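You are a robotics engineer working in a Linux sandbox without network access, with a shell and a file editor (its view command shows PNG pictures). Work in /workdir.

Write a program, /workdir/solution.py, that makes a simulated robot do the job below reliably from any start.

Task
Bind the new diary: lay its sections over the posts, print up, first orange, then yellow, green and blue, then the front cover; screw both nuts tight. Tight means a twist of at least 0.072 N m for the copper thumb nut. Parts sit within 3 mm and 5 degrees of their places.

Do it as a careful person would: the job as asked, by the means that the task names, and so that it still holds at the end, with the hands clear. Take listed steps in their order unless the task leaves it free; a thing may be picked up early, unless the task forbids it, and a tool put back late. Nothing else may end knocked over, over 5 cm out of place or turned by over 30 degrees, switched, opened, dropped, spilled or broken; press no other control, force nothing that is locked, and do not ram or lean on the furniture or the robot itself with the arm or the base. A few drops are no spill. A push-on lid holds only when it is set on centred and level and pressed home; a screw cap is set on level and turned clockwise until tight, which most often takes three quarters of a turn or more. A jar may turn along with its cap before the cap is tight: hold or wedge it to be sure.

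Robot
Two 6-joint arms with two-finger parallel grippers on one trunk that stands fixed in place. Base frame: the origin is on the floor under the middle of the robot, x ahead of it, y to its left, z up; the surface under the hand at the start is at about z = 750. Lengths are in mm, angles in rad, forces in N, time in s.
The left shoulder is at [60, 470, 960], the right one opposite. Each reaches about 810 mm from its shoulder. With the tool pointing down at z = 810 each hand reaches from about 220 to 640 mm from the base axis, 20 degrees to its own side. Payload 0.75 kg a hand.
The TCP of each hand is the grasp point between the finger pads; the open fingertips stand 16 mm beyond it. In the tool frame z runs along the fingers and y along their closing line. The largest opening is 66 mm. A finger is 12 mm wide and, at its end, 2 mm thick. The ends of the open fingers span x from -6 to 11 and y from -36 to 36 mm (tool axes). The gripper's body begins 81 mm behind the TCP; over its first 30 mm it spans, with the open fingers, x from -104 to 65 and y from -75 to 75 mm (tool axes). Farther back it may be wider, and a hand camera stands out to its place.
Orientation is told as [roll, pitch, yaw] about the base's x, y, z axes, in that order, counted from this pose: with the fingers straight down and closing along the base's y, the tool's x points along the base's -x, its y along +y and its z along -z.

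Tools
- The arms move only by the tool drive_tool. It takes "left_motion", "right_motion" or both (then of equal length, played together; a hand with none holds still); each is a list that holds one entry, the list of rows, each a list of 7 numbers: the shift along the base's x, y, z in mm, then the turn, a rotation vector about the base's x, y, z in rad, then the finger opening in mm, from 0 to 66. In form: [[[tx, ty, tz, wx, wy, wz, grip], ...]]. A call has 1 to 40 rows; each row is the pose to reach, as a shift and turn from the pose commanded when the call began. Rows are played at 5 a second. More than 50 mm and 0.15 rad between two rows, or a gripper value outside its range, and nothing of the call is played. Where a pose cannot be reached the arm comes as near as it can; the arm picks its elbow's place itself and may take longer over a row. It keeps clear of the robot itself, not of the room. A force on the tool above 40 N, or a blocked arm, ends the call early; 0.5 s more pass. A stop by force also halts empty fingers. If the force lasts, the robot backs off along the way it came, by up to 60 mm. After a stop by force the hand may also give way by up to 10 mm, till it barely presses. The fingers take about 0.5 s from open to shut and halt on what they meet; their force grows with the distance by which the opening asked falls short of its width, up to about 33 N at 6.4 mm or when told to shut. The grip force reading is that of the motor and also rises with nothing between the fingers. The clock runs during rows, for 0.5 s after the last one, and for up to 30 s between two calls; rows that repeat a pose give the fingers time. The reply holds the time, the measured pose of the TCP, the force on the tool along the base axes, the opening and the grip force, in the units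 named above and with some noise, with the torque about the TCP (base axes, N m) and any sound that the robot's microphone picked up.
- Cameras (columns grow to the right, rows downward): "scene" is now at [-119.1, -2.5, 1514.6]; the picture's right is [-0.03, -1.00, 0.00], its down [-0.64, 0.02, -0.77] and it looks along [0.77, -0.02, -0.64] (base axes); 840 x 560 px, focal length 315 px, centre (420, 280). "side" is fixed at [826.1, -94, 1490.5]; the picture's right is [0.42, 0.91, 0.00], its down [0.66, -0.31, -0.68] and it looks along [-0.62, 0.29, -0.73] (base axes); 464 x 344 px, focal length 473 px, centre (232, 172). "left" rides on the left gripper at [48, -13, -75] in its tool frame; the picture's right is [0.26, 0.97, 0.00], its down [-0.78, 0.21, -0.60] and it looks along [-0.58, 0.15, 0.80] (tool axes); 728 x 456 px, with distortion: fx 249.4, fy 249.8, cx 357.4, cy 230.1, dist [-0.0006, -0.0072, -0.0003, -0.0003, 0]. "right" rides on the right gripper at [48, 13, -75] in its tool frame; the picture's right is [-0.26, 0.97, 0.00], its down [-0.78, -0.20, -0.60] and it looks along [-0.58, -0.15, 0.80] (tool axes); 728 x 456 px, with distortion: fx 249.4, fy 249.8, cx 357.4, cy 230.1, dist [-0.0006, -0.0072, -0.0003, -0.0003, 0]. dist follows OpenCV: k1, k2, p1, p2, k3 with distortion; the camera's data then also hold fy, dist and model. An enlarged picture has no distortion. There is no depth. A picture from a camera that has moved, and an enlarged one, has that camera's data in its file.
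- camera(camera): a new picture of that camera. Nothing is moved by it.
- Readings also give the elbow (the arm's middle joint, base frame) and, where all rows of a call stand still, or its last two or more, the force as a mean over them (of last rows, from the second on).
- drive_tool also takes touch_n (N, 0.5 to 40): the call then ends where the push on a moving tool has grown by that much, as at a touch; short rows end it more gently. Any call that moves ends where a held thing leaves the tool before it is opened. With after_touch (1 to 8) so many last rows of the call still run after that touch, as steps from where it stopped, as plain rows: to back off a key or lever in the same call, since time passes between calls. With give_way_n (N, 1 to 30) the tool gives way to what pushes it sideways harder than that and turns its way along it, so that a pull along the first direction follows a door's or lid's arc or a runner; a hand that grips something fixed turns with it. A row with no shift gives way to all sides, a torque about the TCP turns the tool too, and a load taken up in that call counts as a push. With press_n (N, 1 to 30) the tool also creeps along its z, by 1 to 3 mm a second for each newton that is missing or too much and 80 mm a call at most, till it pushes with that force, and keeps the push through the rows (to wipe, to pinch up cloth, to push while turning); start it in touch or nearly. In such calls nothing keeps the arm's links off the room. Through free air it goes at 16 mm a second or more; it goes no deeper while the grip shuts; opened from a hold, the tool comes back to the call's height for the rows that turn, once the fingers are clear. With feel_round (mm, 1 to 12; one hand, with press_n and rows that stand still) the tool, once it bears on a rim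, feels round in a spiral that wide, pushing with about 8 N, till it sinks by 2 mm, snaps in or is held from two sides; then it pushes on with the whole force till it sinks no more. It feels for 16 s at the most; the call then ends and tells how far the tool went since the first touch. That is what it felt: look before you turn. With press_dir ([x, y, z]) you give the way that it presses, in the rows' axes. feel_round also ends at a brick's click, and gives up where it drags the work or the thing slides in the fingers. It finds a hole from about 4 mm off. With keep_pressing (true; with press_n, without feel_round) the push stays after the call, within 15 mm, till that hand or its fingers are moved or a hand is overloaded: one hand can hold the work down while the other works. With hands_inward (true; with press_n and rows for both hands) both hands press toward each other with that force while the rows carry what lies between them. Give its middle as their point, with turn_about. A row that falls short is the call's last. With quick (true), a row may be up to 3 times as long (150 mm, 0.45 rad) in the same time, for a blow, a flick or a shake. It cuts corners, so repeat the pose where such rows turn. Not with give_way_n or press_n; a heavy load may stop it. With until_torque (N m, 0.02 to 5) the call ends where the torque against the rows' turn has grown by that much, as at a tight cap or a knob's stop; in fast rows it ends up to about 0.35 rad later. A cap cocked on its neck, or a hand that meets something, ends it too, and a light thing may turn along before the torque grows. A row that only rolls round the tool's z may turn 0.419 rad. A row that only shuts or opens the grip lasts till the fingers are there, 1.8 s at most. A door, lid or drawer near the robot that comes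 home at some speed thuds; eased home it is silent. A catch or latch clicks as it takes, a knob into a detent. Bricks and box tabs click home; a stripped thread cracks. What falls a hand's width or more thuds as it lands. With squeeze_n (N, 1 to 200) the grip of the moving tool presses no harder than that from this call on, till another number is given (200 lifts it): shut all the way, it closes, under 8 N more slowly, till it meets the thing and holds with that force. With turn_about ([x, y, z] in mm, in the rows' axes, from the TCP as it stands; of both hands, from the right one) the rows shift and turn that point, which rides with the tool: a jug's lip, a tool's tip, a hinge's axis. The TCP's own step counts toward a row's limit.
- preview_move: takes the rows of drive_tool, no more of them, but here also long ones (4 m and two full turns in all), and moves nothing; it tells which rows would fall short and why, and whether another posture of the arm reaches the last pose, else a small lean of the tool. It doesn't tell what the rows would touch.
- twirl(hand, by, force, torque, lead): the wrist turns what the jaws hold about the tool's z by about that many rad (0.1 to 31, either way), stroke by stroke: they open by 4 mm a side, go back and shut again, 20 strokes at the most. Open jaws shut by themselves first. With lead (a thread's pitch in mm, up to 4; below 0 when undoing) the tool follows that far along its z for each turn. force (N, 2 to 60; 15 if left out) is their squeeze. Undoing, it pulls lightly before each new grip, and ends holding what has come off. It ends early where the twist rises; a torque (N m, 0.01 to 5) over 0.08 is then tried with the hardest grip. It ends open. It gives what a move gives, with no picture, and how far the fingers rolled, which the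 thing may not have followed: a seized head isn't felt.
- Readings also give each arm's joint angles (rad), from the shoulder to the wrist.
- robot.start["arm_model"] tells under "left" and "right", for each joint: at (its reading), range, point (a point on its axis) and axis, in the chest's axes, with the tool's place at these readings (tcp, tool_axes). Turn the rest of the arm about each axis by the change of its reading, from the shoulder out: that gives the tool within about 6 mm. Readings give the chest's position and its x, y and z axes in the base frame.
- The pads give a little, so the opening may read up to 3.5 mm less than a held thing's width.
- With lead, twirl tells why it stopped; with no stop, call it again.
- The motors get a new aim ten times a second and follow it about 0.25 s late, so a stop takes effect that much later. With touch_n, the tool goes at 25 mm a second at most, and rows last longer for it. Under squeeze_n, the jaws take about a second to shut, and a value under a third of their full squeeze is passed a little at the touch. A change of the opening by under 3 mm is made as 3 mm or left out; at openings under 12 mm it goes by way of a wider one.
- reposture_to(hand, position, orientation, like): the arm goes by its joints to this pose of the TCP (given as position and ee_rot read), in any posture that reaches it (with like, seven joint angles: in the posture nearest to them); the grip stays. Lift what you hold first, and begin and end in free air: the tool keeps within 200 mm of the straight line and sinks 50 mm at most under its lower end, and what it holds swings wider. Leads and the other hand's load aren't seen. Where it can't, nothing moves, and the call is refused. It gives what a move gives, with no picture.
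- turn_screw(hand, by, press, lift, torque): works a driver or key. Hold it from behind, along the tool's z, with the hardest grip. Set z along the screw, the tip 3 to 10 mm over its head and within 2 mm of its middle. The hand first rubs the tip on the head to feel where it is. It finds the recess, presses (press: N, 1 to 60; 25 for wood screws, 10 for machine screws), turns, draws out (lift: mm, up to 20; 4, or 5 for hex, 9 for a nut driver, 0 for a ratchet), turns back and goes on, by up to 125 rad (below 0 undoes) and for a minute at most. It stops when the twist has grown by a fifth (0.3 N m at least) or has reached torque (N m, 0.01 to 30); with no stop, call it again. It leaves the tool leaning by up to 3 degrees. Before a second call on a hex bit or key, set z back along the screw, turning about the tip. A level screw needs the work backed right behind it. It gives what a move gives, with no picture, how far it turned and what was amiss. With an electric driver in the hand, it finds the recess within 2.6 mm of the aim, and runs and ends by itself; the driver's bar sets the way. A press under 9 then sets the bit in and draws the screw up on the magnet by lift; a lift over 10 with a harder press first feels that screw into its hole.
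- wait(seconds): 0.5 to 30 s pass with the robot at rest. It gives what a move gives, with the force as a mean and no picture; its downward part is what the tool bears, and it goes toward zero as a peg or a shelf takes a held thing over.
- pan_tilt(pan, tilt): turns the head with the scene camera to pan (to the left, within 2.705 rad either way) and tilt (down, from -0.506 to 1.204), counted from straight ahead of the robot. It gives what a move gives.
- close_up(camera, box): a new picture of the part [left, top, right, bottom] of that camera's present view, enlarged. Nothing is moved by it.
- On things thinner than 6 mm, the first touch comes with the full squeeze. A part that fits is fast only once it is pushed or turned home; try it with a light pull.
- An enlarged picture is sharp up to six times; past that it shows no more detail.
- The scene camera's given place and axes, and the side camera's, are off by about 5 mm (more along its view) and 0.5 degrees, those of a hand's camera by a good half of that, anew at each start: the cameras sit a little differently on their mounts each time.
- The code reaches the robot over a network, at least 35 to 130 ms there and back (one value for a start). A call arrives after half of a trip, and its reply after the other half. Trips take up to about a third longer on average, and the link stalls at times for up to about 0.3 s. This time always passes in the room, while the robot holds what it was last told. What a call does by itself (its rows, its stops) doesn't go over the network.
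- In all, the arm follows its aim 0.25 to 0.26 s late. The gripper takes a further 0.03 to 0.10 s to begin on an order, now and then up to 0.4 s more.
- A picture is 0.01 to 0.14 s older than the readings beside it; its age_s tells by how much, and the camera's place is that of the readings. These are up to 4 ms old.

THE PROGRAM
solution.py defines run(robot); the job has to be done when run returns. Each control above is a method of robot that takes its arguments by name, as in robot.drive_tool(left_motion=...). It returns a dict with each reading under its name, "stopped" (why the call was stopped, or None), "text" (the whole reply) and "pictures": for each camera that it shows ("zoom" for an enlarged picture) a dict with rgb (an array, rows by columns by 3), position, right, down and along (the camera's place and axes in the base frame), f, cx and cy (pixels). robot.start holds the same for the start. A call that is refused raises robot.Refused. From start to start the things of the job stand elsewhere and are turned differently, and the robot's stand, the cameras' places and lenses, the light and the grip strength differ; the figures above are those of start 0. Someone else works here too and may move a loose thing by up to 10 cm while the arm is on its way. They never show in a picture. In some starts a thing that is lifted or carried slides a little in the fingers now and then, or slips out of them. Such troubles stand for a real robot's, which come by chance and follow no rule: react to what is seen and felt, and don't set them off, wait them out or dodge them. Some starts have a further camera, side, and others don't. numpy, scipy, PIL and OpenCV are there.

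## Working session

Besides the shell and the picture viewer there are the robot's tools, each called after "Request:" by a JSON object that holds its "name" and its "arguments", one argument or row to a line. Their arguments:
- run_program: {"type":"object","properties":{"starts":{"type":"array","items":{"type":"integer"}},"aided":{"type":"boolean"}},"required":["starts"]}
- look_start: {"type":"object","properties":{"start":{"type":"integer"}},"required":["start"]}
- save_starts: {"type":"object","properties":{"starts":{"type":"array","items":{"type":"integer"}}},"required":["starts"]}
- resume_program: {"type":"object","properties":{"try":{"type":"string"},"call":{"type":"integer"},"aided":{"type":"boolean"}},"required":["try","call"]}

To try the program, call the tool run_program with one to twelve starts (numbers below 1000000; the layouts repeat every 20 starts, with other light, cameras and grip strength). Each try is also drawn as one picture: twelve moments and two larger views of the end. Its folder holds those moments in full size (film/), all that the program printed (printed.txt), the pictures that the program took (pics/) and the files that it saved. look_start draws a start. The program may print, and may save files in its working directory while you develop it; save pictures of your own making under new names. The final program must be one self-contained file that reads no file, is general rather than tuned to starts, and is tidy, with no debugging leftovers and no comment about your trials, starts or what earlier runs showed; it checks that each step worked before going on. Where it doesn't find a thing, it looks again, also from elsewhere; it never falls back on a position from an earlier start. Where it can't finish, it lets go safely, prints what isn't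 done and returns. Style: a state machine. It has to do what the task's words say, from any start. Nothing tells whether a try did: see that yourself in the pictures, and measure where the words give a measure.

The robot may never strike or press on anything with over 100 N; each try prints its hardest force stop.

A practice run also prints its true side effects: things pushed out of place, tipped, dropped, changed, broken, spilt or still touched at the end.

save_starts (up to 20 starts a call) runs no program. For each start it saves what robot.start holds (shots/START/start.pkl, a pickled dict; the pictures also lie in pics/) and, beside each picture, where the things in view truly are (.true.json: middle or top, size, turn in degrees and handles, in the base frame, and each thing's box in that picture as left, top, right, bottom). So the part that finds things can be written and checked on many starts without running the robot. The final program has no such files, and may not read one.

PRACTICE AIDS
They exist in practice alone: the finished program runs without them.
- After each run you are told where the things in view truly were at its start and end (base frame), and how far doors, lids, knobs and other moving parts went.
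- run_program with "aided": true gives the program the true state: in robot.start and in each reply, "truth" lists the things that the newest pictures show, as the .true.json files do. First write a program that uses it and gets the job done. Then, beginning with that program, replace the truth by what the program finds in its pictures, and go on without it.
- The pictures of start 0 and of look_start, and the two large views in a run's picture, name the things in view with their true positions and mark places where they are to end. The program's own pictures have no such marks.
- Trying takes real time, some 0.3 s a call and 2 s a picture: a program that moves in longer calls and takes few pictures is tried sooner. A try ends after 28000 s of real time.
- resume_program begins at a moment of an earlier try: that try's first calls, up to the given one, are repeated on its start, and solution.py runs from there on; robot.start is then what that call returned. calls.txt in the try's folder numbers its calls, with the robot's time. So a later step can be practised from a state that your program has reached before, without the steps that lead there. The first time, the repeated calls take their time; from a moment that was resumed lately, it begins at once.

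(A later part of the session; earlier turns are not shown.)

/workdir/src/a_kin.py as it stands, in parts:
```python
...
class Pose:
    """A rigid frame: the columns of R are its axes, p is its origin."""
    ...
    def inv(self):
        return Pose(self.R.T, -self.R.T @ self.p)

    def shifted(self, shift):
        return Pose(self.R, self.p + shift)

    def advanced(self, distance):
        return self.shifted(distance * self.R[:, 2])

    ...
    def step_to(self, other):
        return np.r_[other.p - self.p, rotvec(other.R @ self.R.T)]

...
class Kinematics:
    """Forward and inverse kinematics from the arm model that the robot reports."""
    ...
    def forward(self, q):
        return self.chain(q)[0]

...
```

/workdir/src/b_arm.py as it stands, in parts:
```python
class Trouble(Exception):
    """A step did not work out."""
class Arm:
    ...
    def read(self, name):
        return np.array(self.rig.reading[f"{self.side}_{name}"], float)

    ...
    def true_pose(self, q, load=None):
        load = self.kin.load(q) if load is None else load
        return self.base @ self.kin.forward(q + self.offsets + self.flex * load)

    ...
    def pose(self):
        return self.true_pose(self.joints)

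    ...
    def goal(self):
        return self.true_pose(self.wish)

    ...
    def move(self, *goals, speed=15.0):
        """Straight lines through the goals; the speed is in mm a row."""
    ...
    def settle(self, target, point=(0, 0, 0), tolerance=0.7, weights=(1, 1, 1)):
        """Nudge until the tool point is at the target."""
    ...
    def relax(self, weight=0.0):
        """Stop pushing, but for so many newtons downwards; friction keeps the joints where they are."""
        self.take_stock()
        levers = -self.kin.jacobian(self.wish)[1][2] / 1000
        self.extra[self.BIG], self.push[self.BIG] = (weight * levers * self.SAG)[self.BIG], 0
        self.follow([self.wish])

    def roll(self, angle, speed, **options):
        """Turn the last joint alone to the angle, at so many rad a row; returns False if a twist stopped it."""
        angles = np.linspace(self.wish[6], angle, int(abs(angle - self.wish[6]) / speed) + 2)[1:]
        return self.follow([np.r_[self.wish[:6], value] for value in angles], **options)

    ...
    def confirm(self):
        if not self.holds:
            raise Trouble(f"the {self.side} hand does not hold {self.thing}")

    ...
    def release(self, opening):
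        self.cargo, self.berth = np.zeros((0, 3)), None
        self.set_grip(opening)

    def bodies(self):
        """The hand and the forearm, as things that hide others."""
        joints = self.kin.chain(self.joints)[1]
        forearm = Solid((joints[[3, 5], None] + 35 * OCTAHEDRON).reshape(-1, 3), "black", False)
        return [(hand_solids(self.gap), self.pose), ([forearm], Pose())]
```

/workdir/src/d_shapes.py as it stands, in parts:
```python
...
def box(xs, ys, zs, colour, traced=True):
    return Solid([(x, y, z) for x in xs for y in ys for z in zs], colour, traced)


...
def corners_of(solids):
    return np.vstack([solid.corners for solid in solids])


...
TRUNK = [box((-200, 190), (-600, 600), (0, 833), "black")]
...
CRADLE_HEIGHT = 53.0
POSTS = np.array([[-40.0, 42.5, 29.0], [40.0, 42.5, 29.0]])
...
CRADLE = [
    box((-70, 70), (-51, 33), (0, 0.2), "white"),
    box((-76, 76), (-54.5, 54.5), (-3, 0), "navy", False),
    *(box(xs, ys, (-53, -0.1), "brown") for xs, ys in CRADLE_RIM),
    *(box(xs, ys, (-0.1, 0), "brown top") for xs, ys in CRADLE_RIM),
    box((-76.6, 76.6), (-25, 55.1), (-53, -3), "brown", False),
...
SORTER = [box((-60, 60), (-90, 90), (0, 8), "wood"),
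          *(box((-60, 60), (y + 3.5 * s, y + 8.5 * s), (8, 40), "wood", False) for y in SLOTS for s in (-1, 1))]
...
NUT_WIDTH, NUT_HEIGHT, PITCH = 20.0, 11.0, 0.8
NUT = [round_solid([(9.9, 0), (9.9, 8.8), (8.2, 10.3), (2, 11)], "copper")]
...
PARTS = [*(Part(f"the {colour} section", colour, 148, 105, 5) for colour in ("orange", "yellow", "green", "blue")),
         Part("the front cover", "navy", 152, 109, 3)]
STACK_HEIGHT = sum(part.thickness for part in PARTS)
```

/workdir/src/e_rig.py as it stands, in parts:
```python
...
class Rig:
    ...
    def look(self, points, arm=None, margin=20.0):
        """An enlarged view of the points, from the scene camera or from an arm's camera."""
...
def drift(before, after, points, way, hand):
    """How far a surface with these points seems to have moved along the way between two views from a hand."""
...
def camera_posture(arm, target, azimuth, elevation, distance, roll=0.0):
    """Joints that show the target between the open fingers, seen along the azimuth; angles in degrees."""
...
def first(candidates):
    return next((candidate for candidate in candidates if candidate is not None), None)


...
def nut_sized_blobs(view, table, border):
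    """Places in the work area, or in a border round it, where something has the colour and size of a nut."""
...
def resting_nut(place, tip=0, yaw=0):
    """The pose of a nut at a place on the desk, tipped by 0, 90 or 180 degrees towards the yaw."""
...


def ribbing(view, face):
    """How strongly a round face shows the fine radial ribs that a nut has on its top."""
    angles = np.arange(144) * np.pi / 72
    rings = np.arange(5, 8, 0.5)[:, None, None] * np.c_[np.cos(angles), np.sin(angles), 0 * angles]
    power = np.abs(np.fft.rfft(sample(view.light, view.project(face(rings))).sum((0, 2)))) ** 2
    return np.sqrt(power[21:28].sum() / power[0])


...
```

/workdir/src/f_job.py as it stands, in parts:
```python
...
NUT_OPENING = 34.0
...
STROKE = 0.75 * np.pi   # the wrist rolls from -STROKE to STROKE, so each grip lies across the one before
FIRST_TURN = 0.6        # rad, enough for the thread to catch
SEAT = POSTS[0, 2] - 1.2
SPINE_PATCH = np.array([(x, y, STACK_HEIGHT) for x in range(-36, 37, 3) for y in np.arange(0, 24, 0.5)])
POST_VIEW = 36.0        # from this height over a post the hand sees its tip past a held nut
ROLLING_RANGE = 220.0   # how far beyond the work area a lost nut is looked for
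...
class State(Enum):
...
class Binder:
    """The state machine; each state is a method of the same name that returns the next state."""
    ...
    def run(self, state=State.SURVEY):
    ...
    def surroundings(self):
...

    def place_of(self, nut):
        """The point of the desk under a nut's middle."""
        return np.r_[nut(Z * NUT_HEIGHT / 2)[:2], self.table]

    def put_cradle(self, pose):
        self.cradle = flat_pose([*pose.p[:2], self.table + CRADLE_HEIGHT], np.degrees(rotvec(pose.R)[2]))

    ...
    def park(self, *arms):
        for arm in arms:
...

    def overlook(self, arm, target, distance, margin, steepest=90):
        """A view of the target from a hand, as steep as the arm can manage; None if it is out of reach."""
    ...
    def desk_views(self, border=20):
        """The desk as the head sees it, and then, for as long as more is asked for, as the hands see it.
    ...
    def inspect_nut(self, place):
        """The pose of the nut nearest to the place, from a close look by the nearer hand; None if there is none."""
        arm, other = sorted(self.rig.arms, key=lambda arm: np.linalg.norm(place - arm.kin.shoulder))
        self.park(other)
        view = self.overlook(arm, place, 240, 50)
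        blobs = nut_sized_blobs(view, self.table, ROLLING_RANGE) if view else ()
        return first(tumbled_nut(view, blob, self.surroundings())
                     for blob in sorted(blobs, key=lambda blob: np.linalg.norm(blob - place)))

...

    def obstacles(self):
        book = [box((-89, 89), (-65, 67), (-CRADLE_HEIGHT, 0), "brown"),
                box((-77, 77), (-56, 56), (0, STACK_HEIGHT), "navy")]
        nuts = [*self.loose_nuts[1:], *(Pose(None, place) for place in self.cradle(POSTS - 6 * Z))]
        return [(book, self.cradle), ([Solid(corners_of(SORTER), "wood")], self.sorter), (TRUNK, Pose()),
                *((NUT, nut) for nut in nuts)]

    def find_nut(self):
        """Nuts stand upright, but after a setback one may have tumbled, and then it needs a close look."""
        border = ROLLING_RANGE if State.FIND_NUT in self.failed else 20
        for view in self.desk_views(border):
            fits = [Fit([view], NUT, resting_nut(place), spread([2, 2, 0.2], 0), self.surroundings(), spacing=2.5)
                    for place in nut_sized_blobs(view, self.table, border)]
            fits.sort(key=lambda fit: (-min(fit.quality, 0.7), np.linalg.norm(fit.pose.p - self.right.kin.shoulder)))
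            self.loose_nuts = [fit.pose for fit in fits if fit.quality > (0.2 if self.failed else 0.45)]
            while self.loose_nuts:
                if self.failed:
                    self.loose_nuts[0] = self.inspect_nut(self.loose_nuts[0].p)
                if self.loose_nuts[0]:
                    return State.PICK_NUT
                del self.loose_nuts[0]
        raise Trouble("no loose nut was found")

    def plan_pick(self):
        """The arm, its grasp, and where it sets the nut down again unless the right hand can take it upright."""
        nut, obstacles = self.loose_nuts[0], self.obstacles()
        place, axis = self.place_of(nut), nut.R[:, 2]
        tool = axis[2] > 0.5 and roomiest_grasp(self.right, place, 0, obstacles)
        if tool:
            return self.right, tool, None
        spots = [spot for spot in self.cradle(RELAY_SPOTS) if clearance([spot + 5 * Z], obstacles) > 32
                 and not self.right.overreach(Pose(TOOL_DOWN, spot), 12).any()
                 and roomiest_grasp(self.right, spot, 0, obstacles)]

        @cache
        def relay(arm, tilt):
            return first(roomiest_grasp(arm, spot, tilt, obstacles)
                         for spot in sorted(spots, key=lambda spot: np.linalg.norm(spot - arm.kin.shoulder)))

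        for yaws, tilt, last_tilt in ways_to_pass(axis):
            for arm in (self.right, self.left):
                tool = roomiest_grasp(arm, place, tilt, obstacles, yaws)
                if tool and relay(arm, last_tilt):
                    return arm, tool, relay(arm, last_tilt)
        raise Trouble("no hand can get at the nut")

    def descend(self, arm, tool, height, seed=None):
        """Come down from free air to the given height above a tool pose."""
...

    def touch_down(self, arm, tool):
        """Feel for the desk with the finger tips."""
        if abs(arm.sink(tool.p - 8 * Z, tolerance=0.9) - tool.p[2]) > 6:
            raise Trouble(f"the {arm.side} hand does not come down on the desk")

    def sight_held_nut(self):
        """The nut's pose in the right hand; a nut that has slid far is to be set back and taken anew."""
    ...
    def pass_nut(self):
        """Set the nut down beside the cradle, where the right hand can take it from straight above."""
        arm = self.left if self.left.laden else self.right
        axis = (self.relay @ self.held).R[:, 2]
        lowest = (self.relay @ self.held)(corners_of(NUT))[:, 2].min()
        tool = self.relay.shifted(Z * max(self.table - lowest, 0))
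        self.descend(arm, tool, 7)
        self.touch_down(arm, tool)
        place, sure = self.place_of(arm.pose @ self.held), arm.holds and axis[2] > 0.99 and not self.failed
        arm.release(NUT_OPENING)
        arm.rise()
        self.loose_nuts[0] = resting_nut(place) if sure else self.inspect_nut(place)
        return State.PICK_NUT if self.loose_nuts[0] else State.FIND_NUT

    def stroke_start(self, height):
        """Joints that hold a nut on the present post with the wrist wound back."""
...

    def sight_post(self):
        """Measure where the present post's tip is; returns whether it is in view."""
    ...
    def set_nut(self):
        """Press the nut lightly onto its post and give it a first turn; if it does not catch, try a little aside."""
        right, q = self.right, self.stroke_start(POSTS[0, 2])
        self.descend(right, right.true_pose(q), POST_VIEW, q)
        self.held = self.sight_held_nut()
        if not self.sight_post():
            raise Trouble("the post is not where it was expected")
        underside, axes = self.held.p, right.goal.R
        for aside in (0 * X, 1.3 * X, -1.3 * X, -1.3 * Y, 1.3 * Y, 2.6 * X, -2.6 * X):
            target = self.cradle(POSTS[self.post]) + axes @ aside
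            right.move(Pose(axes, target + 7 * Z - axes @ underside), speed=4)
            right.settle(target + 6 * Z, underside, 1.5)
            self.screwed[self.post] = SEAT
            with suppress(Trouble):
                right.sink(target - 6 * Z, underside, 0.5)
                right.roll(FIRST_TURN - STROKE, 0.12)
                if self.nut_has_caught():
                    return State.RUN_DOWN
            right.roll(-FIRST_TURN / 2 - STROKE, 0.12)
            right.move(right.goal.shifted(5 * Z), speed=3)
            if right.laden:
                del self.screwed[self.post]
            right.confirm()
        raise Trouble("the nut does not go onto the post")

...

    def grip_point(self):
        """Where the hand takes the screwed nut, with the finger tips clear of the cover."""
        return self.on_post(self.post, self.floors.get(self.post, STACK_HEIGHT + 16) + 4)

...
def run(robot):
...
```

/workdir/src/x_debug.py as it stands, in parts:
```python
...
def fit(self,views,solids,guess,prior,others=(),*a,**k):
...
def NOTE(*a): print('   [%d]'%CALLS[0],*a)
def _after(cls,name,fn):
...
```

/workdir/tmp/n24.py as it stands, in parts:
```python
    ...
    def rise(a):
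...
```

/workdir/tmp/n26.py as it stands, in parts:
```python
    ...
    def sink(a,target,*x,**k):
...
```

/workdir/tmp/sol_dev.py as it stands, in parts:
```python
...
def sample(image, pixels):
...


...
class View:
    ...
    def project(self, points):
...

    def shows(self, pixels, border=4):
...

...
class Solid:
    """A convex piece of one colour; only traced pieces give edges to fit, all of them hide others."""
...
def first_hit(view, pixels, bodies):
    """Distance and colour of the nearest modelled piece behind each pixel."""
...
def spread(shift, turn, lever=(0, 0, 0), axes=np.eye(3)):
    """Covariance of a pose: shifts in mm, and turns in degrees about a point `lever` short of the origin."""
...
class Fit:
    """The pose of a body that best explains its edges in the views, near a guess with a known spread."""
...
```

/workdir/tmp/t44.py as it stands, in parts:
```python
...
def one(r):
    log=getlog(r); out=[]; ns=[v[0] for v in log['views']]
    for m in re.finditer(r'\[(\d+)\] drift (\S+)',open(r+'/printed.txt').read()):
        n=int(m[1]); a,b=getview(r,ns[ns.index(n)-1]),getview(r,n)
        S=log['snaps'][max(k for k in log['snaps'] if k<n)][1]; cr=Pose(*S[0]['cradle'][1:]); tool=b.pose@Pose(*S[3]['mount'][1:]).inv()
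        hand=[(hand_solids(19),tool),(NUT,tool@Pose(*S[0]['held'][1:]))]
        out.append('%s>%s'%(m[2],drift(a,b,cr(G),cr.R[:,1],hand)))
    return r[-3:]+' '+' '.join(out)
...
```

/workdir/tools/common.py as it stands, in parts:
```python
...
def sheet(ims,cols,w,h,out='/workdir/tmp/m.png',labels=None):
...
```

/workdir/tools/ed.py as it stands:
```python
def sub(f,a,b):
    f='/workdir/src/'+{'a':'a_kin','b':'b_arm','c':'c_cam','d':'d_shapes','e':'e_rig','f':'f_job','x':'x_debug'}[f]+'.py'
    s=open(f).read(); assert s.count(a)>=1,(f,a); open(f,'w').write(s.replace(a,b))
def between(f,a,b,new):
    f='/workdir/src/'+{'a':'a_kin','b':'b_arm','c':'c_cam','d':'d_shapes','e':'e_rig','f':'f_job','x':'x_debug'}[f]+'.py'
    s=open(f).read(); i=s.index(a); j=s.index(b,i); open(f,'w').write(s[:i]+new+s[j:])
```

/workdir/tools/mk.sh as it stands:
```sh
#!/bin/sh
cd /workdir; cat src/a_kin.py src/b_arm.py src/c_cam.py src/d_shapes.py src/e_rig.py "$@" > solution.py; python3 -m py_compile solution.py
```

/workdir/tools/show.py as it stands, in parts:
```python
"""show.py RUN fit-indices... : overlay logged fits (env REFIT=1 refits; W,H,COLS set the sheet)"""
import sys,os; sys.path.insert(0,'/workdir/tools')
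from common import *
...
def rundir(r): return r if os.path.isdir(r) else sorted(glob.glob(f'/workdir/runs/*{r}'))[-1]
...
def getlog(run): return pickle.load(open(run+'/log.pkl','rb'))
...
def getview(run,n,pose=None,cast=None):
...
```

View /workdir/tmp/m.png

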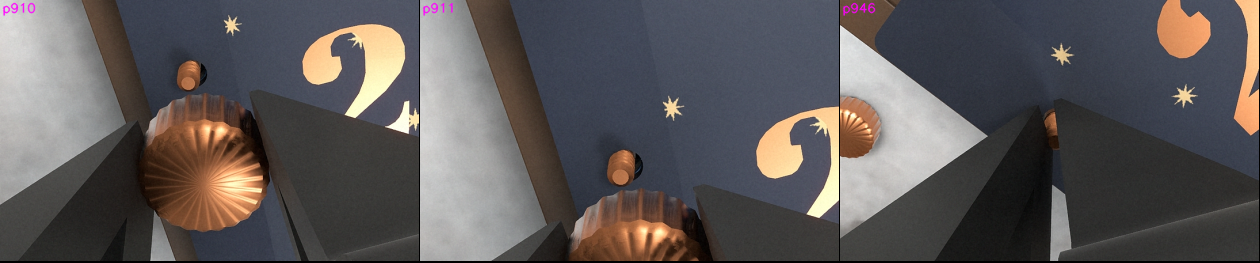

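```bash
cd /workdir && head -c 600 runs/055_start424/calls.txt | head -3 | cut -c1-200; grep -E '^ *(9(2[0-9]|3[0-9]|4[0-6]))\b' runs/055_start424/calls.txt | cut -c1-100 | tail -4; ls runs/055_start424; grep ' drift ' runs/055_start420/printed.txt runs/055_start422/printed.txt; python3 - <<'EOF'
import sys; sys.path.insert(0,'/workdir/tools')
from show import *
import re
ims=[]
for s in ('420','422'):
    r=rundir('055_start'+s); ns=[v[0] for v in getlog(r)['views']]
    n=int(re.findall(r'\[(\d+)\] drift',open(r+'/printed.txt').read())[-1])
    a,b=getview(r,ns[ns.index(n)-1]),getview(r,n); ims+=[a.rgb,b.rgb]; print(a.pose.step_to(b.pose)*[1,1,1,57,57,57])
sheet(ims,2,480,300)
EOF
```

```text
1 0.8 s reposture_to
2 5.5 s drive_tool
3 6.2 s reposture_to
943 1645.1 s drive_tool
944 1646.7 s drive_tool
945 1648.1 s drive_tool
946 1648.2 s close_up
calls.txt
film
film.png
log.pkl
pics
printed.txt
solution.py
runs/055_start420/printed.txt:   [473] drift 0.25 hand -5.1  
runs/055_start420/printed.txt:   [689] drift 0.25 hand -4.2  
runs/055_start422/printed.txt:   [410] drift 0.25 hand -4.6  
runs/055_start422/printed.txt:   [606] drift 1.0 hand -4.5  
[-1.09 -4.19  1.09  0.05  0.34 -0.38]
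[-1.39 -4.53  0.35  0.28  0.27 -0.66]
```

View /workdir/tmp/m.png

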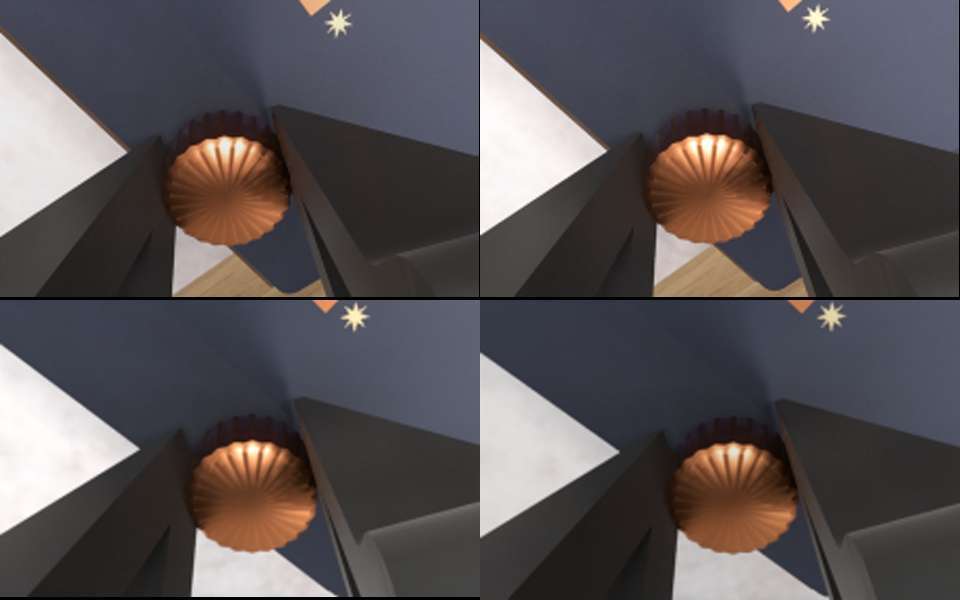

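```bash
cd /workdir && cat > tmp/e14.py <<'EOF'
from ed import *
between('e','def drift(','def camera_posture(','''def drift(before, after, points, way, hand):
    """How far a printed surface with these points seems to have moved along the way between two views from a hand."""
    def likeness(shift):
        return np.corrcoef(old.ravel(), sample(after.light[..., 0], after.project(points + shift * way)).ravel())[0, 1]

    shifts = np.arange(-1, 6, 0.25)
    for shift in shifts[::9]:
        pixels = after.project(points + shift * way)
        points = points[after.shows(pixels) & np.isinf(first_hit(after, pixels, hand)[0])]
    old = sample(before.light[..., 0], before.project((before.pose @ after.pose.inv())(points)))
    return max(shifts, key=likeness)


''')
EOF
PYTHONPATH=tools python3 tmp/e14.py; python3 tmp/t44.py 055; cat > tmp/t45.py <<'EOF'
import sys; sys.path.insert(0,'/workdir/tools')
from show import *
r=rundir(sys.argv[1]); log=getlog(r); a,b=map(int,sys.argv[2:4])
model=list(log['snaps'].values())[0][2]
for m in log['moves']:
    if a<=m[0]<=b:
        K=Kinematics(model[m[1]],Pose(None,[0,0,960])); c,p=K.forward(m[3]),K.forward(m[4]); u=[0,0,17]
        print(m[0],p(u).round(1),(c(u)-p(u)).round(1),np.degrees(p.R[:2,2]).round(1))
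EOF
python3 tmp/t45.py 055_start424 913 946
```

```text
411 0.25>0.0 2.5>4.25 3.0>4.75 0.0>0.5
416 -0.25>0.0 0.75>0.25
417 0.5>0.25 0.5>0.25
420 0.25>0.25 0.25>0.25
421 0.0>0.0 0.5>0.0
422 0.25>0.0 1.0>0.25
423 0.0>0.0 1.0>0.25
424 2.0>0.0 3.75>5.75 1.5>0.0 3.75>4.25 3.75>4.0 3.0>4.25 3.25>3.75 1.75>0.0 3.5>5.0 1.5>0.0 3.75>4.25 3.25>0.0 3.75>5.5 3.5>5.0 0.0>0.25
425 0.25>0.0
426 5.0>5.75 0.0>0.0 1.0>0.25
913 [442.6 -63.1 836.2] [ 4.2  7.3 11.5] [-2.6  0.7]
914 [442.6 -62.9 836.2] [ 5.6  5.4 10.6] [-2.6  0.7]
915 [443.  -62.8 837.1] [7.3 3.7 9.7] [-2.6  0.7]
916 [444.3 -63.6 836.2] [ 7.5  3.2 10.2] [-2.6  0.6]
917 [444.6 -63.4 835.7] [5.8 4.2 9.8] [-2.6  0.6]
918 [444.1 -63.7 835.6] [ 3.9  4.8 12.3] [-2.7  0.6]
919 [445.1 -62.4 835.4] [2.2 5.  8.2] [-2.5  0.8]
920 [441.9 -65.3 832. ] [ 3.8  7.3 22.2] [-3.1  0.1]
921 [444.2 -63.  833.3] [ 3.1  7.1 10.7] [-2.7  0.5]
922 [444.4 -62.4 830.6] [ 2.   6.  11.1] [-2.5  0.7]
923 [441.3 -63.3 829.6] [ 3.6  4.8 18. ] [-3.   0.3]
924 [441.4 -63.3 829.6] [ 8.5  3.6 11.8] [-3.2  0.1]
925 [442.  -62.9 829.6] [10.8  2.1 11.8] [-3.2  0.1]
926 [442.1 -62.7 829.7] [12.   1.5 11.8] [-3.1  0.2]
927 [442.2 -62.7 829.7] [13.3  0.9 11.8] [-3.2  0.2]
928 [442.3 -62.5 829.7] [14.4  0.2 11.8] [-3.2  0.3]
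929 [442.3 -62.5 829.7] [14.7 -0.5 11.2] [-3.2  0.3]
930 [442.3 -62.5 829.7] [14.7 -0.5 10.7] [-3.2  0.3]
931 [442.3 -62.4 829.6] [14.5 -0.8 10.3] [-3.3  0.4]
932 [442.3 -62.4 829.6] [15.  -1.1 10.2] [-3.3  0.4]
933 [442.3 -62.4 829.6] [14.9 -1.2  9.9] [-3.3  0.4]
934 [442.2 -62.4 829.7] [15.  -1.2  9.5] [-3.3  0.4]
935 [442.3 -62.5 829.7] [14.8 -1.2  9. ] [-3.3  0.4]
936 [442.3 -62.4 829.7] [14.7 -1.4  8.6] [-3.3  0.4]
937 [442.3 -62.5 829.7] [14.8 -1.3  8.4] [-3.3  0.4]
938 [442.3 -62.4 829.7] [14.6 -1.5  7.7] [-3.3  0.4]
939 [442.4 -62.4 829.6] [14.5 -1.5  7.5] [-3.4  0.3]
940 [442.4 -62.4 829.6] [14.6 -1.2  7.1] [-3.4  0.3]
941 [442.4 -62.4 829.6] [14.7 -1.1  6.7] [-3.3  0.4]
942 [442.5 -62.6 829.1] [14.  -1.5  6.4] [-3.3  0.4]
943 [442.5 -62.3 829.2] [13.8 -2.1  5.4] [-3.4  0.7]
944 [443.5 -62.1 829.5] [12.4 -2.1  6.2] [-3.3  0.6]
945 [443.4 -62.4 829.5] [ 4.6  3.  17.2] [-3.1  0.8]
```

```bash
cd /workdir && grep -n "def tumbled_nut" -A26 src/e_rig.py; python3 - <<'EOF'
import sys; sys.path.insert(0,'/workdir/tools')
from show import *
r=rundir('055_start424'); vs=[v for v in getlog(r)['views'] if 1226<v[0]<1250]; ims=[]
for v in vs[:4]:
    w=getview(r,v[0]); print(v[0],v[1],[p.round(0)[:2].tolist() for p in nut_sized_blobs(w,826,20) if abs(p[0]-400)<90 and abs(p[1]+108)<70])
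    c=w.project(np.array([400,-100,826.])).astype(int); h=int(100*w.f/w.pose.inv()(np.array([400,-100,826.]))[2])
    ims.append(w.rgb[max(c[1]-h,0):c[1]+h,max(c[0]-h,0):c[0]+h])
sheet(ims,4,300,300)
EOF
```

```text
228:def tumbled_nut(view, place, others):
229-    """The pose of a nut that may lie any way up, from a close view; None if the thing is no nut."""
230-    guesses = [resting_nut(place), *(resting_nut(place, 90, yaw) for yaw in range(0, 360, 30))]
231-    fit = max((Fit([view], NUT, guess, spread([2, 2, 0.2], [0, 0, 10]), others, spacing=2) for guess in guesses),
232-              key=lambda fit: fit.quality)
233-    if fit.quality < 0.4:
234-        return None
235-    if fit.pose.R[2, 2] > 0.5 and ribbing(view, fit.pose.advanced(10.5)) < 0.01:
236-        return resting_nut(fit.pose.p, 180)
237-    return fit.pose
238-
239-
240-def hole_contrast(view, part, pose):
241-    """How much the places of both holes differ from the face round them."""
242-    upper = np.sign(pose.inv()(view.pose.p)[2]) * part.half[2]
243-    centres = np.c_[part.holes[:, :2], [upper] * 2]
244-    light = np.log(sample(view.light, view.project(pose(centres[:, None] + 6 * OCTAHEDRON * [1, 1, 0]))) + 0.004)
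245-    return np.linalg.norm(light[:, 2] - np.median(light[:, [0, 1, 3, 4]], axis=1), axis=1).min()
246-
247-
248-def fallen_part(views, part, last, table, others):
249-    """The pose of a part that has toppled near its last pose: a random search for where it covers its colour."""
250-    random = np.random.default_rng(0)
251-    grid = np.stack(np.meshgrid(*[np.linspace(-1.125, 1.125, 10)] * 2, [0.0]), -1).reshape(-1, 3)
252-    inside = np.abs(grid).max(1) < 1
253-    weights = inside / inside.sum() - ~inside / (~inside).sum()
254-    reach = np.array([130, 130, 60, 1.9, 0.3, 0.5])
1229 None [[444.0, -69.0], [399.0, -66.0]]
1231 right [[426.0, -99.0], [396.0, -60.0], [445.0, -70.0]]
1234 left []
1237 right [[323.0, -83.0], [383.0, -134.0], [383.0, -105.0], [453.0, -178.0], [422.0, -136.0], [422.0, -107.0], [400.0, -64.0], [446.0, -66.0]]Traceback (most recent call last):
  File "<stdin>", line 8, in <module>
  File "/workdir/tools/common.py", line 33, in sheet
    k=min(w/im.shape[1],h/im.shape[0]); im=cv2.resize(im,(int(im.shape[1]*k),int(im.shape[0]*k)),interpolation=cv2.INTER_AREA if k<1 else cv2.INTER_CUBIC)
                        ~^~~~~~~~~~~~
ZeroDivisionError: division by zero
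```

View /workdir/tmp/m.png

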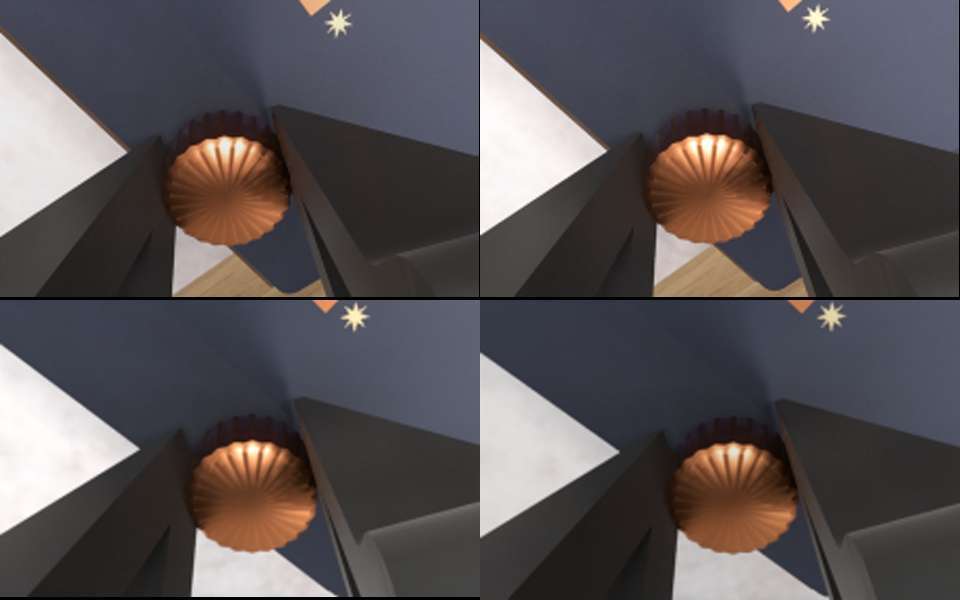

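```bash
cd /workdir && cat > tmp/t46.py <<'EOF'
import sys; sys.path.insert(0,'/workdir/tools')
from show import *
from multiprocessing import Pool
def one(a):
    r=rundir(a[0]); log=getlog(r); out=[]
    for v in [v for v in log['views'] if a[1]<v[0]<a[2]]:
        cr=Pose(*log['snaps'][max(k for k in log['snaps'] if k<v[0])][1][0]['cradle'][1:]); w=getview(r,v[0]); row=[]
        for p in nut_sized_blobs(w,826,20):
            l=cr.inv()(p)
            if abs(l[0])<76 and abs(l[1])<55:
                gs=[resting_nut(p),*(resting_nut(p,90,y) for y in range(0,360,30))]
                fs=[Fit([w],NUT,g,spread([2,2,.2],[0,0,10]),[(CRADLE,cr),(PARTS[-1].solids,cr.shifted(21.5*Z))],spacing=2) for g in gs]
                row.append('(%d,%d) %.2f/%.2f'%(l[0],l[1],fs[0].quality,max(f.quality for f in fs[1:])))
        if row: out.append('%s %s %s '%(a[0][-3:],v[0],v[1])+'  '.join(row))
    return '\n'.join(out)
with Pool(3) as P:
    for o in P.map(one,[('055_start424',1226,1258),('055_start425',648,674)]): print(o)
EOF
python3 tmp/t46.py
```

```text
424 1229 None (41,41) 0.74/0.69  (-3,43) 0.95/0.79
424 1231 right (24,11) 0.29/0.46  (-6,48) 0.43/0.47  (42,41) 0.24/0.42
424 1237 right (-17,-25) 0.26/0.34  (-18,3) 0.23/0.35  (21,-26) 0.23/0.44  (20,2) 0.21/0.45  (-3,45) 0.48/0.47  (42,44) 0.57/0.49
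424 1239 right (-10,-34) 0.32/0.62
424 1248 left (36,36) 0.41/0.13
425 649 None (38,40) 0.90/0.83
425 651 right (23,9) 0.26/0.47  (40,41) 0.60/0.52
425 653 right (-17,-28) 0.26/0.36  (-18,0) 0.20/0.38  (21,-28) 0.27/0.41  (19,0) 0.19/0.46  (40,41) 0.58/0.46
425 655 right (-10,-39) 0.29/0.62
425 664 left (41,45) 0.33/0.31
```

```bash
cd /workdir && cat > tmp/e15.py <<'EOF'
from ed import *
between('f','    def place_of(self, nut):','    def put_cradle','''    def level_at(self, point):
        """The height of what a nut at this point would stand on: the front cover or the desk."""
        on_book = np.all(np.abs(self.cradle.inv()(point))[:2] < PARTS[-1].half[:2])
        return self.cradle.p[2] + STACK_HEIGHT if on_book else self.table

    def place_of(self, nut):
        middle = nut(Z * NUT_HEIGHT / 2)
        return np.r_[middle[:2], self.level_at(middle)]

''')
sub('f','nut_sized_blobs(view, self.table, ROLLING_RANGE) if view','nut_sized_blobs(view, self.level_at(place), ROLLING_RANGE) if view')
between('f','    def obstacles(self):','    def plan_pick','''    def obstacles(self):
        """What a hand has to keep clear of when it takes the first of the loose nuts."""
        book = [box((-89, 89), (-65, 67), (-CRADLE_HEIGHT, 0), "brown")]
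        if self.loose_nuts[0].p[2] < self.cradle.p[2]:
            book.append(box((-77, 77), (-56, 56), (0, STACK_HEIGHT), "navy"))
        nuts = [*self.loose_nuts[1:], *(Pose(None, place) for place in self.cradle(POSTS - 6 * Z))]
        return [(book, self.cradle), ([Solid(corners_of(SORTER), "wood")], self.sorter), (TRUNK, Pose()),
                *((NUT, nut) for nut in nuts)]

    def nuts_on(self, level, view, border, least):
        """Poses of what looks like a loose nut at this level, the clearest and nearest first."""
        posts = self.cradle(POSTS)
        places = [place for place in nut_sized_blobs(view, level, border)
                  if self.level_at(place) == level and np.linalg.norm(posts - place, axis=1).min() > 13]
        fits = [Fit([view], NUT, resting_nut(place), spread([2, 2, 0.2], 0), self.surroundings(), spacing=2.5)
                for place in places]
        fits.sort(key=lambda fit: (-min(fit.quality, 0.7), np.linalg.norm(fit.pose.p - self.right.kin.shoulder)))
        return [fit.pose for fit in fits if fit.quality > least]

    def find_nut(self):
        """Nuts stand upright on the desk, but after a setback one may have tumbled, and then it needs a close look."""
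        border = ROLLING_RANGE if State.FIND_NUT in self.failed else 20
        for view in self.desk_views(border):
            self.loose_nuts = self.nuts_on(self.table, view, border, 0.2 if self.failed else 0.45)
            if self.failed:    # the cover's print has the colour of the nuts, so there a nut has to be very clear
                self.loose_nuts += self.nuts_on(self.level_at(self.cradle.p), view, border, 0.55)
            while self.loose_nuts:
                if self.failed:
                    self.loose_nuts[0] = self.inspect_nut(self.loose_nuts[0].p)
                if self.loose_nuts[0]:
                    return State.PICK_NUT
                del self.loose_nuts[0]
        raise Trouble("no loose nut was found")

''')
sub('f','''        """Feel for the desk with the finger tips."""
        if abs(arm.sink(tool.p - 8 * Z, tolerance=0.9) - tool.p[2]) > 6:
            raise Trouble(f"the {arm.side} hand does not come down on the desk")
''','''        """Feel for the desk with the finger tips, and ease off so that they can slide on it."""
        if abs(arm.sink(tool.p - 8 * Z, tolerance=0.9) - tool.p[2]) > 6:
            raise Trouble(f"the {arm.side} hand does not come down on the desk")
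        arm.relax()
''')
sub('f','''        arm.release(NUT_OPENING)
        arm.rise()
        self.loose_nuts[0] =''','''        arm.settle(arm.pose.p + 1.2 * Z, tolerance=0.8, weights=(0.3, 0.3, 1))
        arm.release(NUT_OPENING)
        arm.rise()
        self.loose_nuts[0] =''')
between('f','        self.held = self.sight_held_nut()\n','    def grip_point','''        lookout = right.goal
        for aside in (0 * X, 0 * X, -1.3 * X, 1.3 * X, -1.3 * Y, 1.3 * Y):
            self.held = self.sight_held_nut()
            if not self.sight_post():
                raise Trouble("the post is not where it was expected")
            underside, target = self.held.p, self.cradle(POSTS[self.post]) + lookout.R @ aside
            right.move(right.goal.shifted(target + 7 * Z - right.goal(underside)), speed=4)
            right.settle(target + 6 * Z, underside, 1.5)
            self.screwed[self.post] = SEAT
            with suppress(Trouble):
                right.sink(target - 6 * Z, underside, 0.5)
                right.roll(FIRST_TURN - STROKE, 0.12)
                if self.nut_has_caught():
                    return State.RUN_DOWN
            right.roll(-FIRST_TURN / 2 - STROKE, 0.12)
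            right.move(right.goal.shifted(8 * Z), lookout, speed=4)
            if right.laden:
                del self.screwed[self.post]
        raise Trouble("the nut does not go onto the post")

    def nut_has_caught(self):
        """Ease the nut off the post and draw it a little towards the fore edge; the book follows if it has caught."""
        rig, right, underside, way = self.rig, self.right, self.held.p, self.cradle.R[:, 1]
        right.confirm()
        right.relax()
        start = right.pose(underside)
        before = rig.look(start, right, 50)
        with suppress(Trouble):
            right.settle(start + 1.2 * Z, underside, 0.7, (0.3, 0.3, 1))
            right.settle(start + 1.2 * Z - 4 * way, underside, 1.2)
        right.confirm()
        after = rig.look(right.pose(underside), right, 50)
        if drift(before, after, self.cradle(COVER_PRINT), way, [*right.bodies(), (NUT, right.pose @ self.held)]) > 1.6:
            return False
        self.put_cradle(self.cradle.shifted(right.pose(underside) - self.cradle(POSTS[self.post])))
        right.sink(right.pose(underside) - 5 * Z, underside, 1.0)
        return True

''')
between('f','SPINE_PATCH =','POST_VIEW =','COVER_PRINT = np.array([(x, y, STACK_HEIGHT) for x in np.arange(-70, 70, 0.7) for y in np.arange(-10, 48, 0.7)])\n')
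EOF
PYTHONPATH=tools python3 tmp/e15.py; for r in runs/055_*; do echo $(echo $r | cut -c15-) $(grep -E ' sight_held_nut ' $r/printed.txt | sed -E 's/.*\] (q[0-9.]+) n[0-9]+ d (\[[^]]*\]).*/\1\2/' | head -5); done
```

```text
411 q0.74[ 0.1 -0.7 0.7] q0.53[-0.1 -0.1 0.2] q0.64[ 0. -0.1 -0.9] q0.40[ 0.3 -0.1 1.6] q0.63[-0.6 -0.4 0. ]
416 q0.45[0.1 0. 0.1] q0.54[-1.2 -0.4 1. ] q0.52[-0.1 -0.2 -0.5] q0.60[-0.6 -0.2 0.4]
417 q0.68[ 0. -0.8 0.8] q0.56[-0.1 0.3 -0.5] q0.41[ 0. 0.2 -0.6] q0.66[ 0.3 0.2 -1. ]
420 q0.48[-0.1 -0.2 -0.2] q0.65[-0.4 -0.1 -1.3] q0.53[-0.1 -0.2 0.2] q0.63[-0.7 -0.5 -1.2]
421 q0.39[0. 0.1 1.3] q0.72[-0.4 -0.1 -0.6] q0.58[ 0.3 -0.5 -0.5] q0.63[ 0.1 -0.1 -2.7]
422 q0.45[ 0.3 -0. 0.3] q0.64[0. 0. 0.6] q0.73[ 0.2 -0.8 0.1] q0.59[0.1 0.1 0. ]
423 q0.70[-0.2 -0.4 0.5] q0.64[-0.5 -0.2 0.1] q0.51[ 0.1 -0. -0. ] q0.69[-0.1 0. -0.1]
424 q0.60[ 0. -0.2 0.5] q0.64[0.3 0.2 0.2] q0.53[-0.4 -0.3 -2.7] q0.55[0. 0.3 2.1] q0.74[-0.2 0.1 0.3]
425 q0.74[-0.7 0.1 -1.1] q0.59[-0.8 -0.4 -2. ]
426 q0.61[-0.1 -0.2 -0.3] q0.59[-0.3 -0.2 -2.4] q0.52[-0.1 -0.3 0.3] q0.59[-1.1 -0.7 -1. ]
```

```bash
cd /workdir && cat > tmp/n27.py <<'EOF'

def experiment(job):
    r=job.right; q=job.stroke_start(POSTS[0,2])
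    job.descend(r,r.true_pose(q).shifted([30,-12,0]),14,q); r.release(34); r.rise()
    job.failed.append(State.SET_NUT)
    Binder.run_down=lambda j:(j.right.release(34),State.FINISH)[1]
    job.run(State.RECOVER)
EOF
tools/mk.sh src/f_job.py src/x_debug.py tmp/snap.py tmp/n27.py
```

```text
(no output)
```

Request:
{"name": "resume_program", "arguments": {
  "try": "049_start402",
  "call": 535
}}

```text
start 402: the program ran to its end; ended at 1685 s after 229 calls; force stops 0; side effects: none; picture: runs/056_start402/film.png
truly, at the start (base frame, mm): orange diary section middle [391.0, 43.0, 810.0], turned -88.0 degrees; yellow diary section middle [388.0, 157.0, 810.0], turned -88.0 degrees; green diary section middle [392.0, 5.0, 810.0], turned -88.0 degrees; blue diary section middle [389.0, 119.0, 810.0], turned -88.0 degrees; front cover middle [390.0, 81.0, 812.0], turned 92.0 degrees; copper thumb nut middle [371.0, -92.0, 755.0], turned 29.0 degrees; copper thumb nut middle [328.0, -67.0, 755.0], turned -160.0 degrees; back cover middle [405.0, -197.0, 816.0], turned -90.0 degrees; binding cradle middle [405.0, -196.0, 776.0], turned -90.0 degrees; letter sorter middle [390.0, 81.0, 770.0], turned -88.0 degrees; red travel brush middle [377.0, 348.0, 811.0], turned -90.0 degrees; blue travel brush middle [433.0, 348.0, 811.0], turned -90.0 degrees; swatch card middle [582.0, -125.0, 750.0], turned -79.0 degrees; january card middle [574.0, -255.0, 750.0], turned -98.0 degrees; brush holder middle [405.0, 348.0, 753.0], turned -90.0 degrees; ink pad lid middle [584.0, 100.0, 765.0], turned to -0.0 degrees (shut 0.0, open 175.0)
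truly, at the end (base frame, mm): orange diary section middle [405.0, -193.0, 805.0], turned -89.0 degrees; yellow diary section middle [406.0, -193.0, 810.0], turned -90.0 degrees; green diary section middle [406.0, -193.0, 815.0], turned -89.0 degrees; blue diary section middle [406.0, -193.0, 820.0], turned -90.0 degrees; front cover middle [406.0, -195.0, 824.0], turned -90.0 degrees; copper thumb nut middle [395.0, -163.0, 831.0], turned -65.0 degrees; copper thumb nut middle [445.0, -153.0, 831.0], turned 35.0 degrees; red travel brush middle [377.0, 348.0, 811.0], turned -90.0 degrees; blue travel brush middle [433.0, 348.0, 811.0], turned -90.0 degrees; mixing dish middle [385.0, 453.0, 748.0], turned -90.0 degrees; brush holder middle [405.0, 348.0, 753.0], turned -90.0 degrees; back cover middle [405.0, -195.0, 816.0], turned -90.0 degrees; steel water pot middle [520.0, 413.0, 757.0], turned -90.0 degrees; binding cradle middle [406.0, -195.0, 776.0], turned -90.0 degrees; water pot lid middle [520.0, 338.0, 745.0], turned -90.0 degrees; pencil middle [555.0, -470.0, 754.0], turned -87.0 degrees
truly, parts that move: ink pad lid turns from 0 (shut) to 175 (open) degrees: -0 at the start, -0 to -0 on the way, -0 at the end; paint tin lid turns from 0 (shut) to 115 (open) degrees: -0 at the start, -0 to -0 on the way, -0 at the end
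```

```bash
cd /workdir && grep -v '^ *$' runs/056_*/printed.txt | grep -vE 'find_cradle|tumbled' | cut -c1-150 | head -50
```

```text
== [540] recover t=1104
   [545] cradle [ 405.3 -196.7  803.2] -0.1 
== [545] choose t=1116
== [545] find_nut t=1116
   fit3 nuts_on [546] q0.00 n0 d [0. 0. 0.] [0. 0. 0.]
   fit4 nuts_on [546] q0.00 n0 d [0. 0. 0.] [0. 0. 0.]
   fit5 nuts_on [546] q0.17 n2 d [-0.  -0.3 -0. ] [ 0. -0. -0.]
   fit6 nuts_on [548] q0.37 n19 d [-1.2  0.4 -0. ] [-0. -0.  0.]
   fit7 nuts_on [550] q0.00 n0 d [0. 0. 0.] [0. 0. 0.]
   fit8 nuts_on [550] q0.58 n17 d [-6.4 -3.4 -0. ] [ 0. -0. -0.]
   fit9 nuts_on [550] q0.37 n18 d [ 5.1 -3.4  0. ] [0. 0. 0.]
   fit10 nuts_on [550] q0.69 n34 d [-1.8 -1.4 -0. ] [-0. -0. -0.]
   [552] inspect (array([ 376., -189.,  826.]), array([-1.  , -0.03,  0.  ])) 
== [552] pick_nut t=1132
   [552] plan right [ 367.2 -189.4  842.4] [ 0.53  0.02 -0.85] [ 410.7 -364.2  768.3] nuts [[381.0, -189.0, 836.0], [432.0, -217.0, 826.0]]
   fit37 sight_nut [555] q0.41 n17 d [ 2.9 -3.   0. ] [-0.  0. -0.]
   [555] nut at [ 384.3 -191.9  836.2] 
   [566] sink right [0.79 0.99 7.16] calls 10 Fz 9.3
PICK_NUT: the right hand does not hold the nut
== [569] recover t=1166
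   [576] cradle [ 405.3 -196.1  803.2] -0.1 
== [576] choose t=1183
== [576] find_nut t=1183
   fit41 nuts_on [577] q0.00 n0 d [0. 0. 0.] [0. 0. 0.]
   fit42 nuts_on [577] q0.26 n4 d [-0.5  0.2 -0. ] [ 0. -0. -0.]
   fit43 nuts_on [579] q0.37 n17 d [-0.9  0.5 -0. ] [-0.  0.  0.]
   fit44 nuts_on [581] q0.00 n0 d [0. 0. 0.] [0. 0. 0.]
   fit45 nuts_on [581] q0.52 n18 d [-5.8 -2.9 -0. ] [-0. -0. -0.]
   fit46 nuts_on [581] q0.34 n16 d [ 5.7 -3.1  0. ] [0. 0. 0.]
   fit47 nuts_on [581] q0.66 n35 d [-1.2 -0.8 -0. ] [-0. -0. -0.]
   [583] inspect (array([ 376., -187.,  826.]), array([-1.  , -0.03,  0.  ])) 
== [583] pick_nut t=1198
   [583] plan right [ 376.2 -187.5  842.2] [ 0.  0. -1.] [ 410.6 -363.6  768.3] nuts [[382.0, -187.0, 836.0]]
   fit74 sight_nut [586] q0.36 n16 d [ 9.9 -3.5 -0. ] [ 0. -0. -0.]
PICK_NUT: the nut is not where it was expected
== [586] recover t=1212
   [592] cradle [ 405.2 -196.1  803.2] -0.2 
== [592] choose t=1227
== [592] find_nut t=1227
   fit78 nuts_on [593] q0.00 n0 d [0. 0. 0.] [0. 0. 0.]
   fit79 nuts_on [593] q0.00 n0 d [0. 0. 0.] [0. 0. 0.]
   fit80 nuts_on [595] q0.36 n17 d [-0.9  0.3 -0. ] [-0.  0.  0.]
   fit81 nuts_on [597] q0.54 n19 d [-5.8 -2.7 -0. ] [-0. -0. -0.]
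   fit82 nuts_on [597] q0.35 n17 d [ 5.9 -2.9  0. ] [ 0.  0. -0.]
   fit83 nuts_on [597] q0.65 n36 d [-0.9 -0.7 -0. ] [-0. -0. -0.]
   [599] inspect (array([ 376., -187.,  826.]), array([-1.  , -0.03,  0.  ])) 
== [599] pick_nut t=1242
   [599] plan right [ 376.1 -187.4  842.2] [ 0.  0. -1.] [ 410.5 -363.6  768.3] nuts [[382.0, -187.0, 836.0]]
   fit110 sight_nut [602] q0.36 n16 d [ 9.8 -3.5 -0. ] [ 0. -0. -0.]
PICK_NUT: the nut is not where it was expected
```

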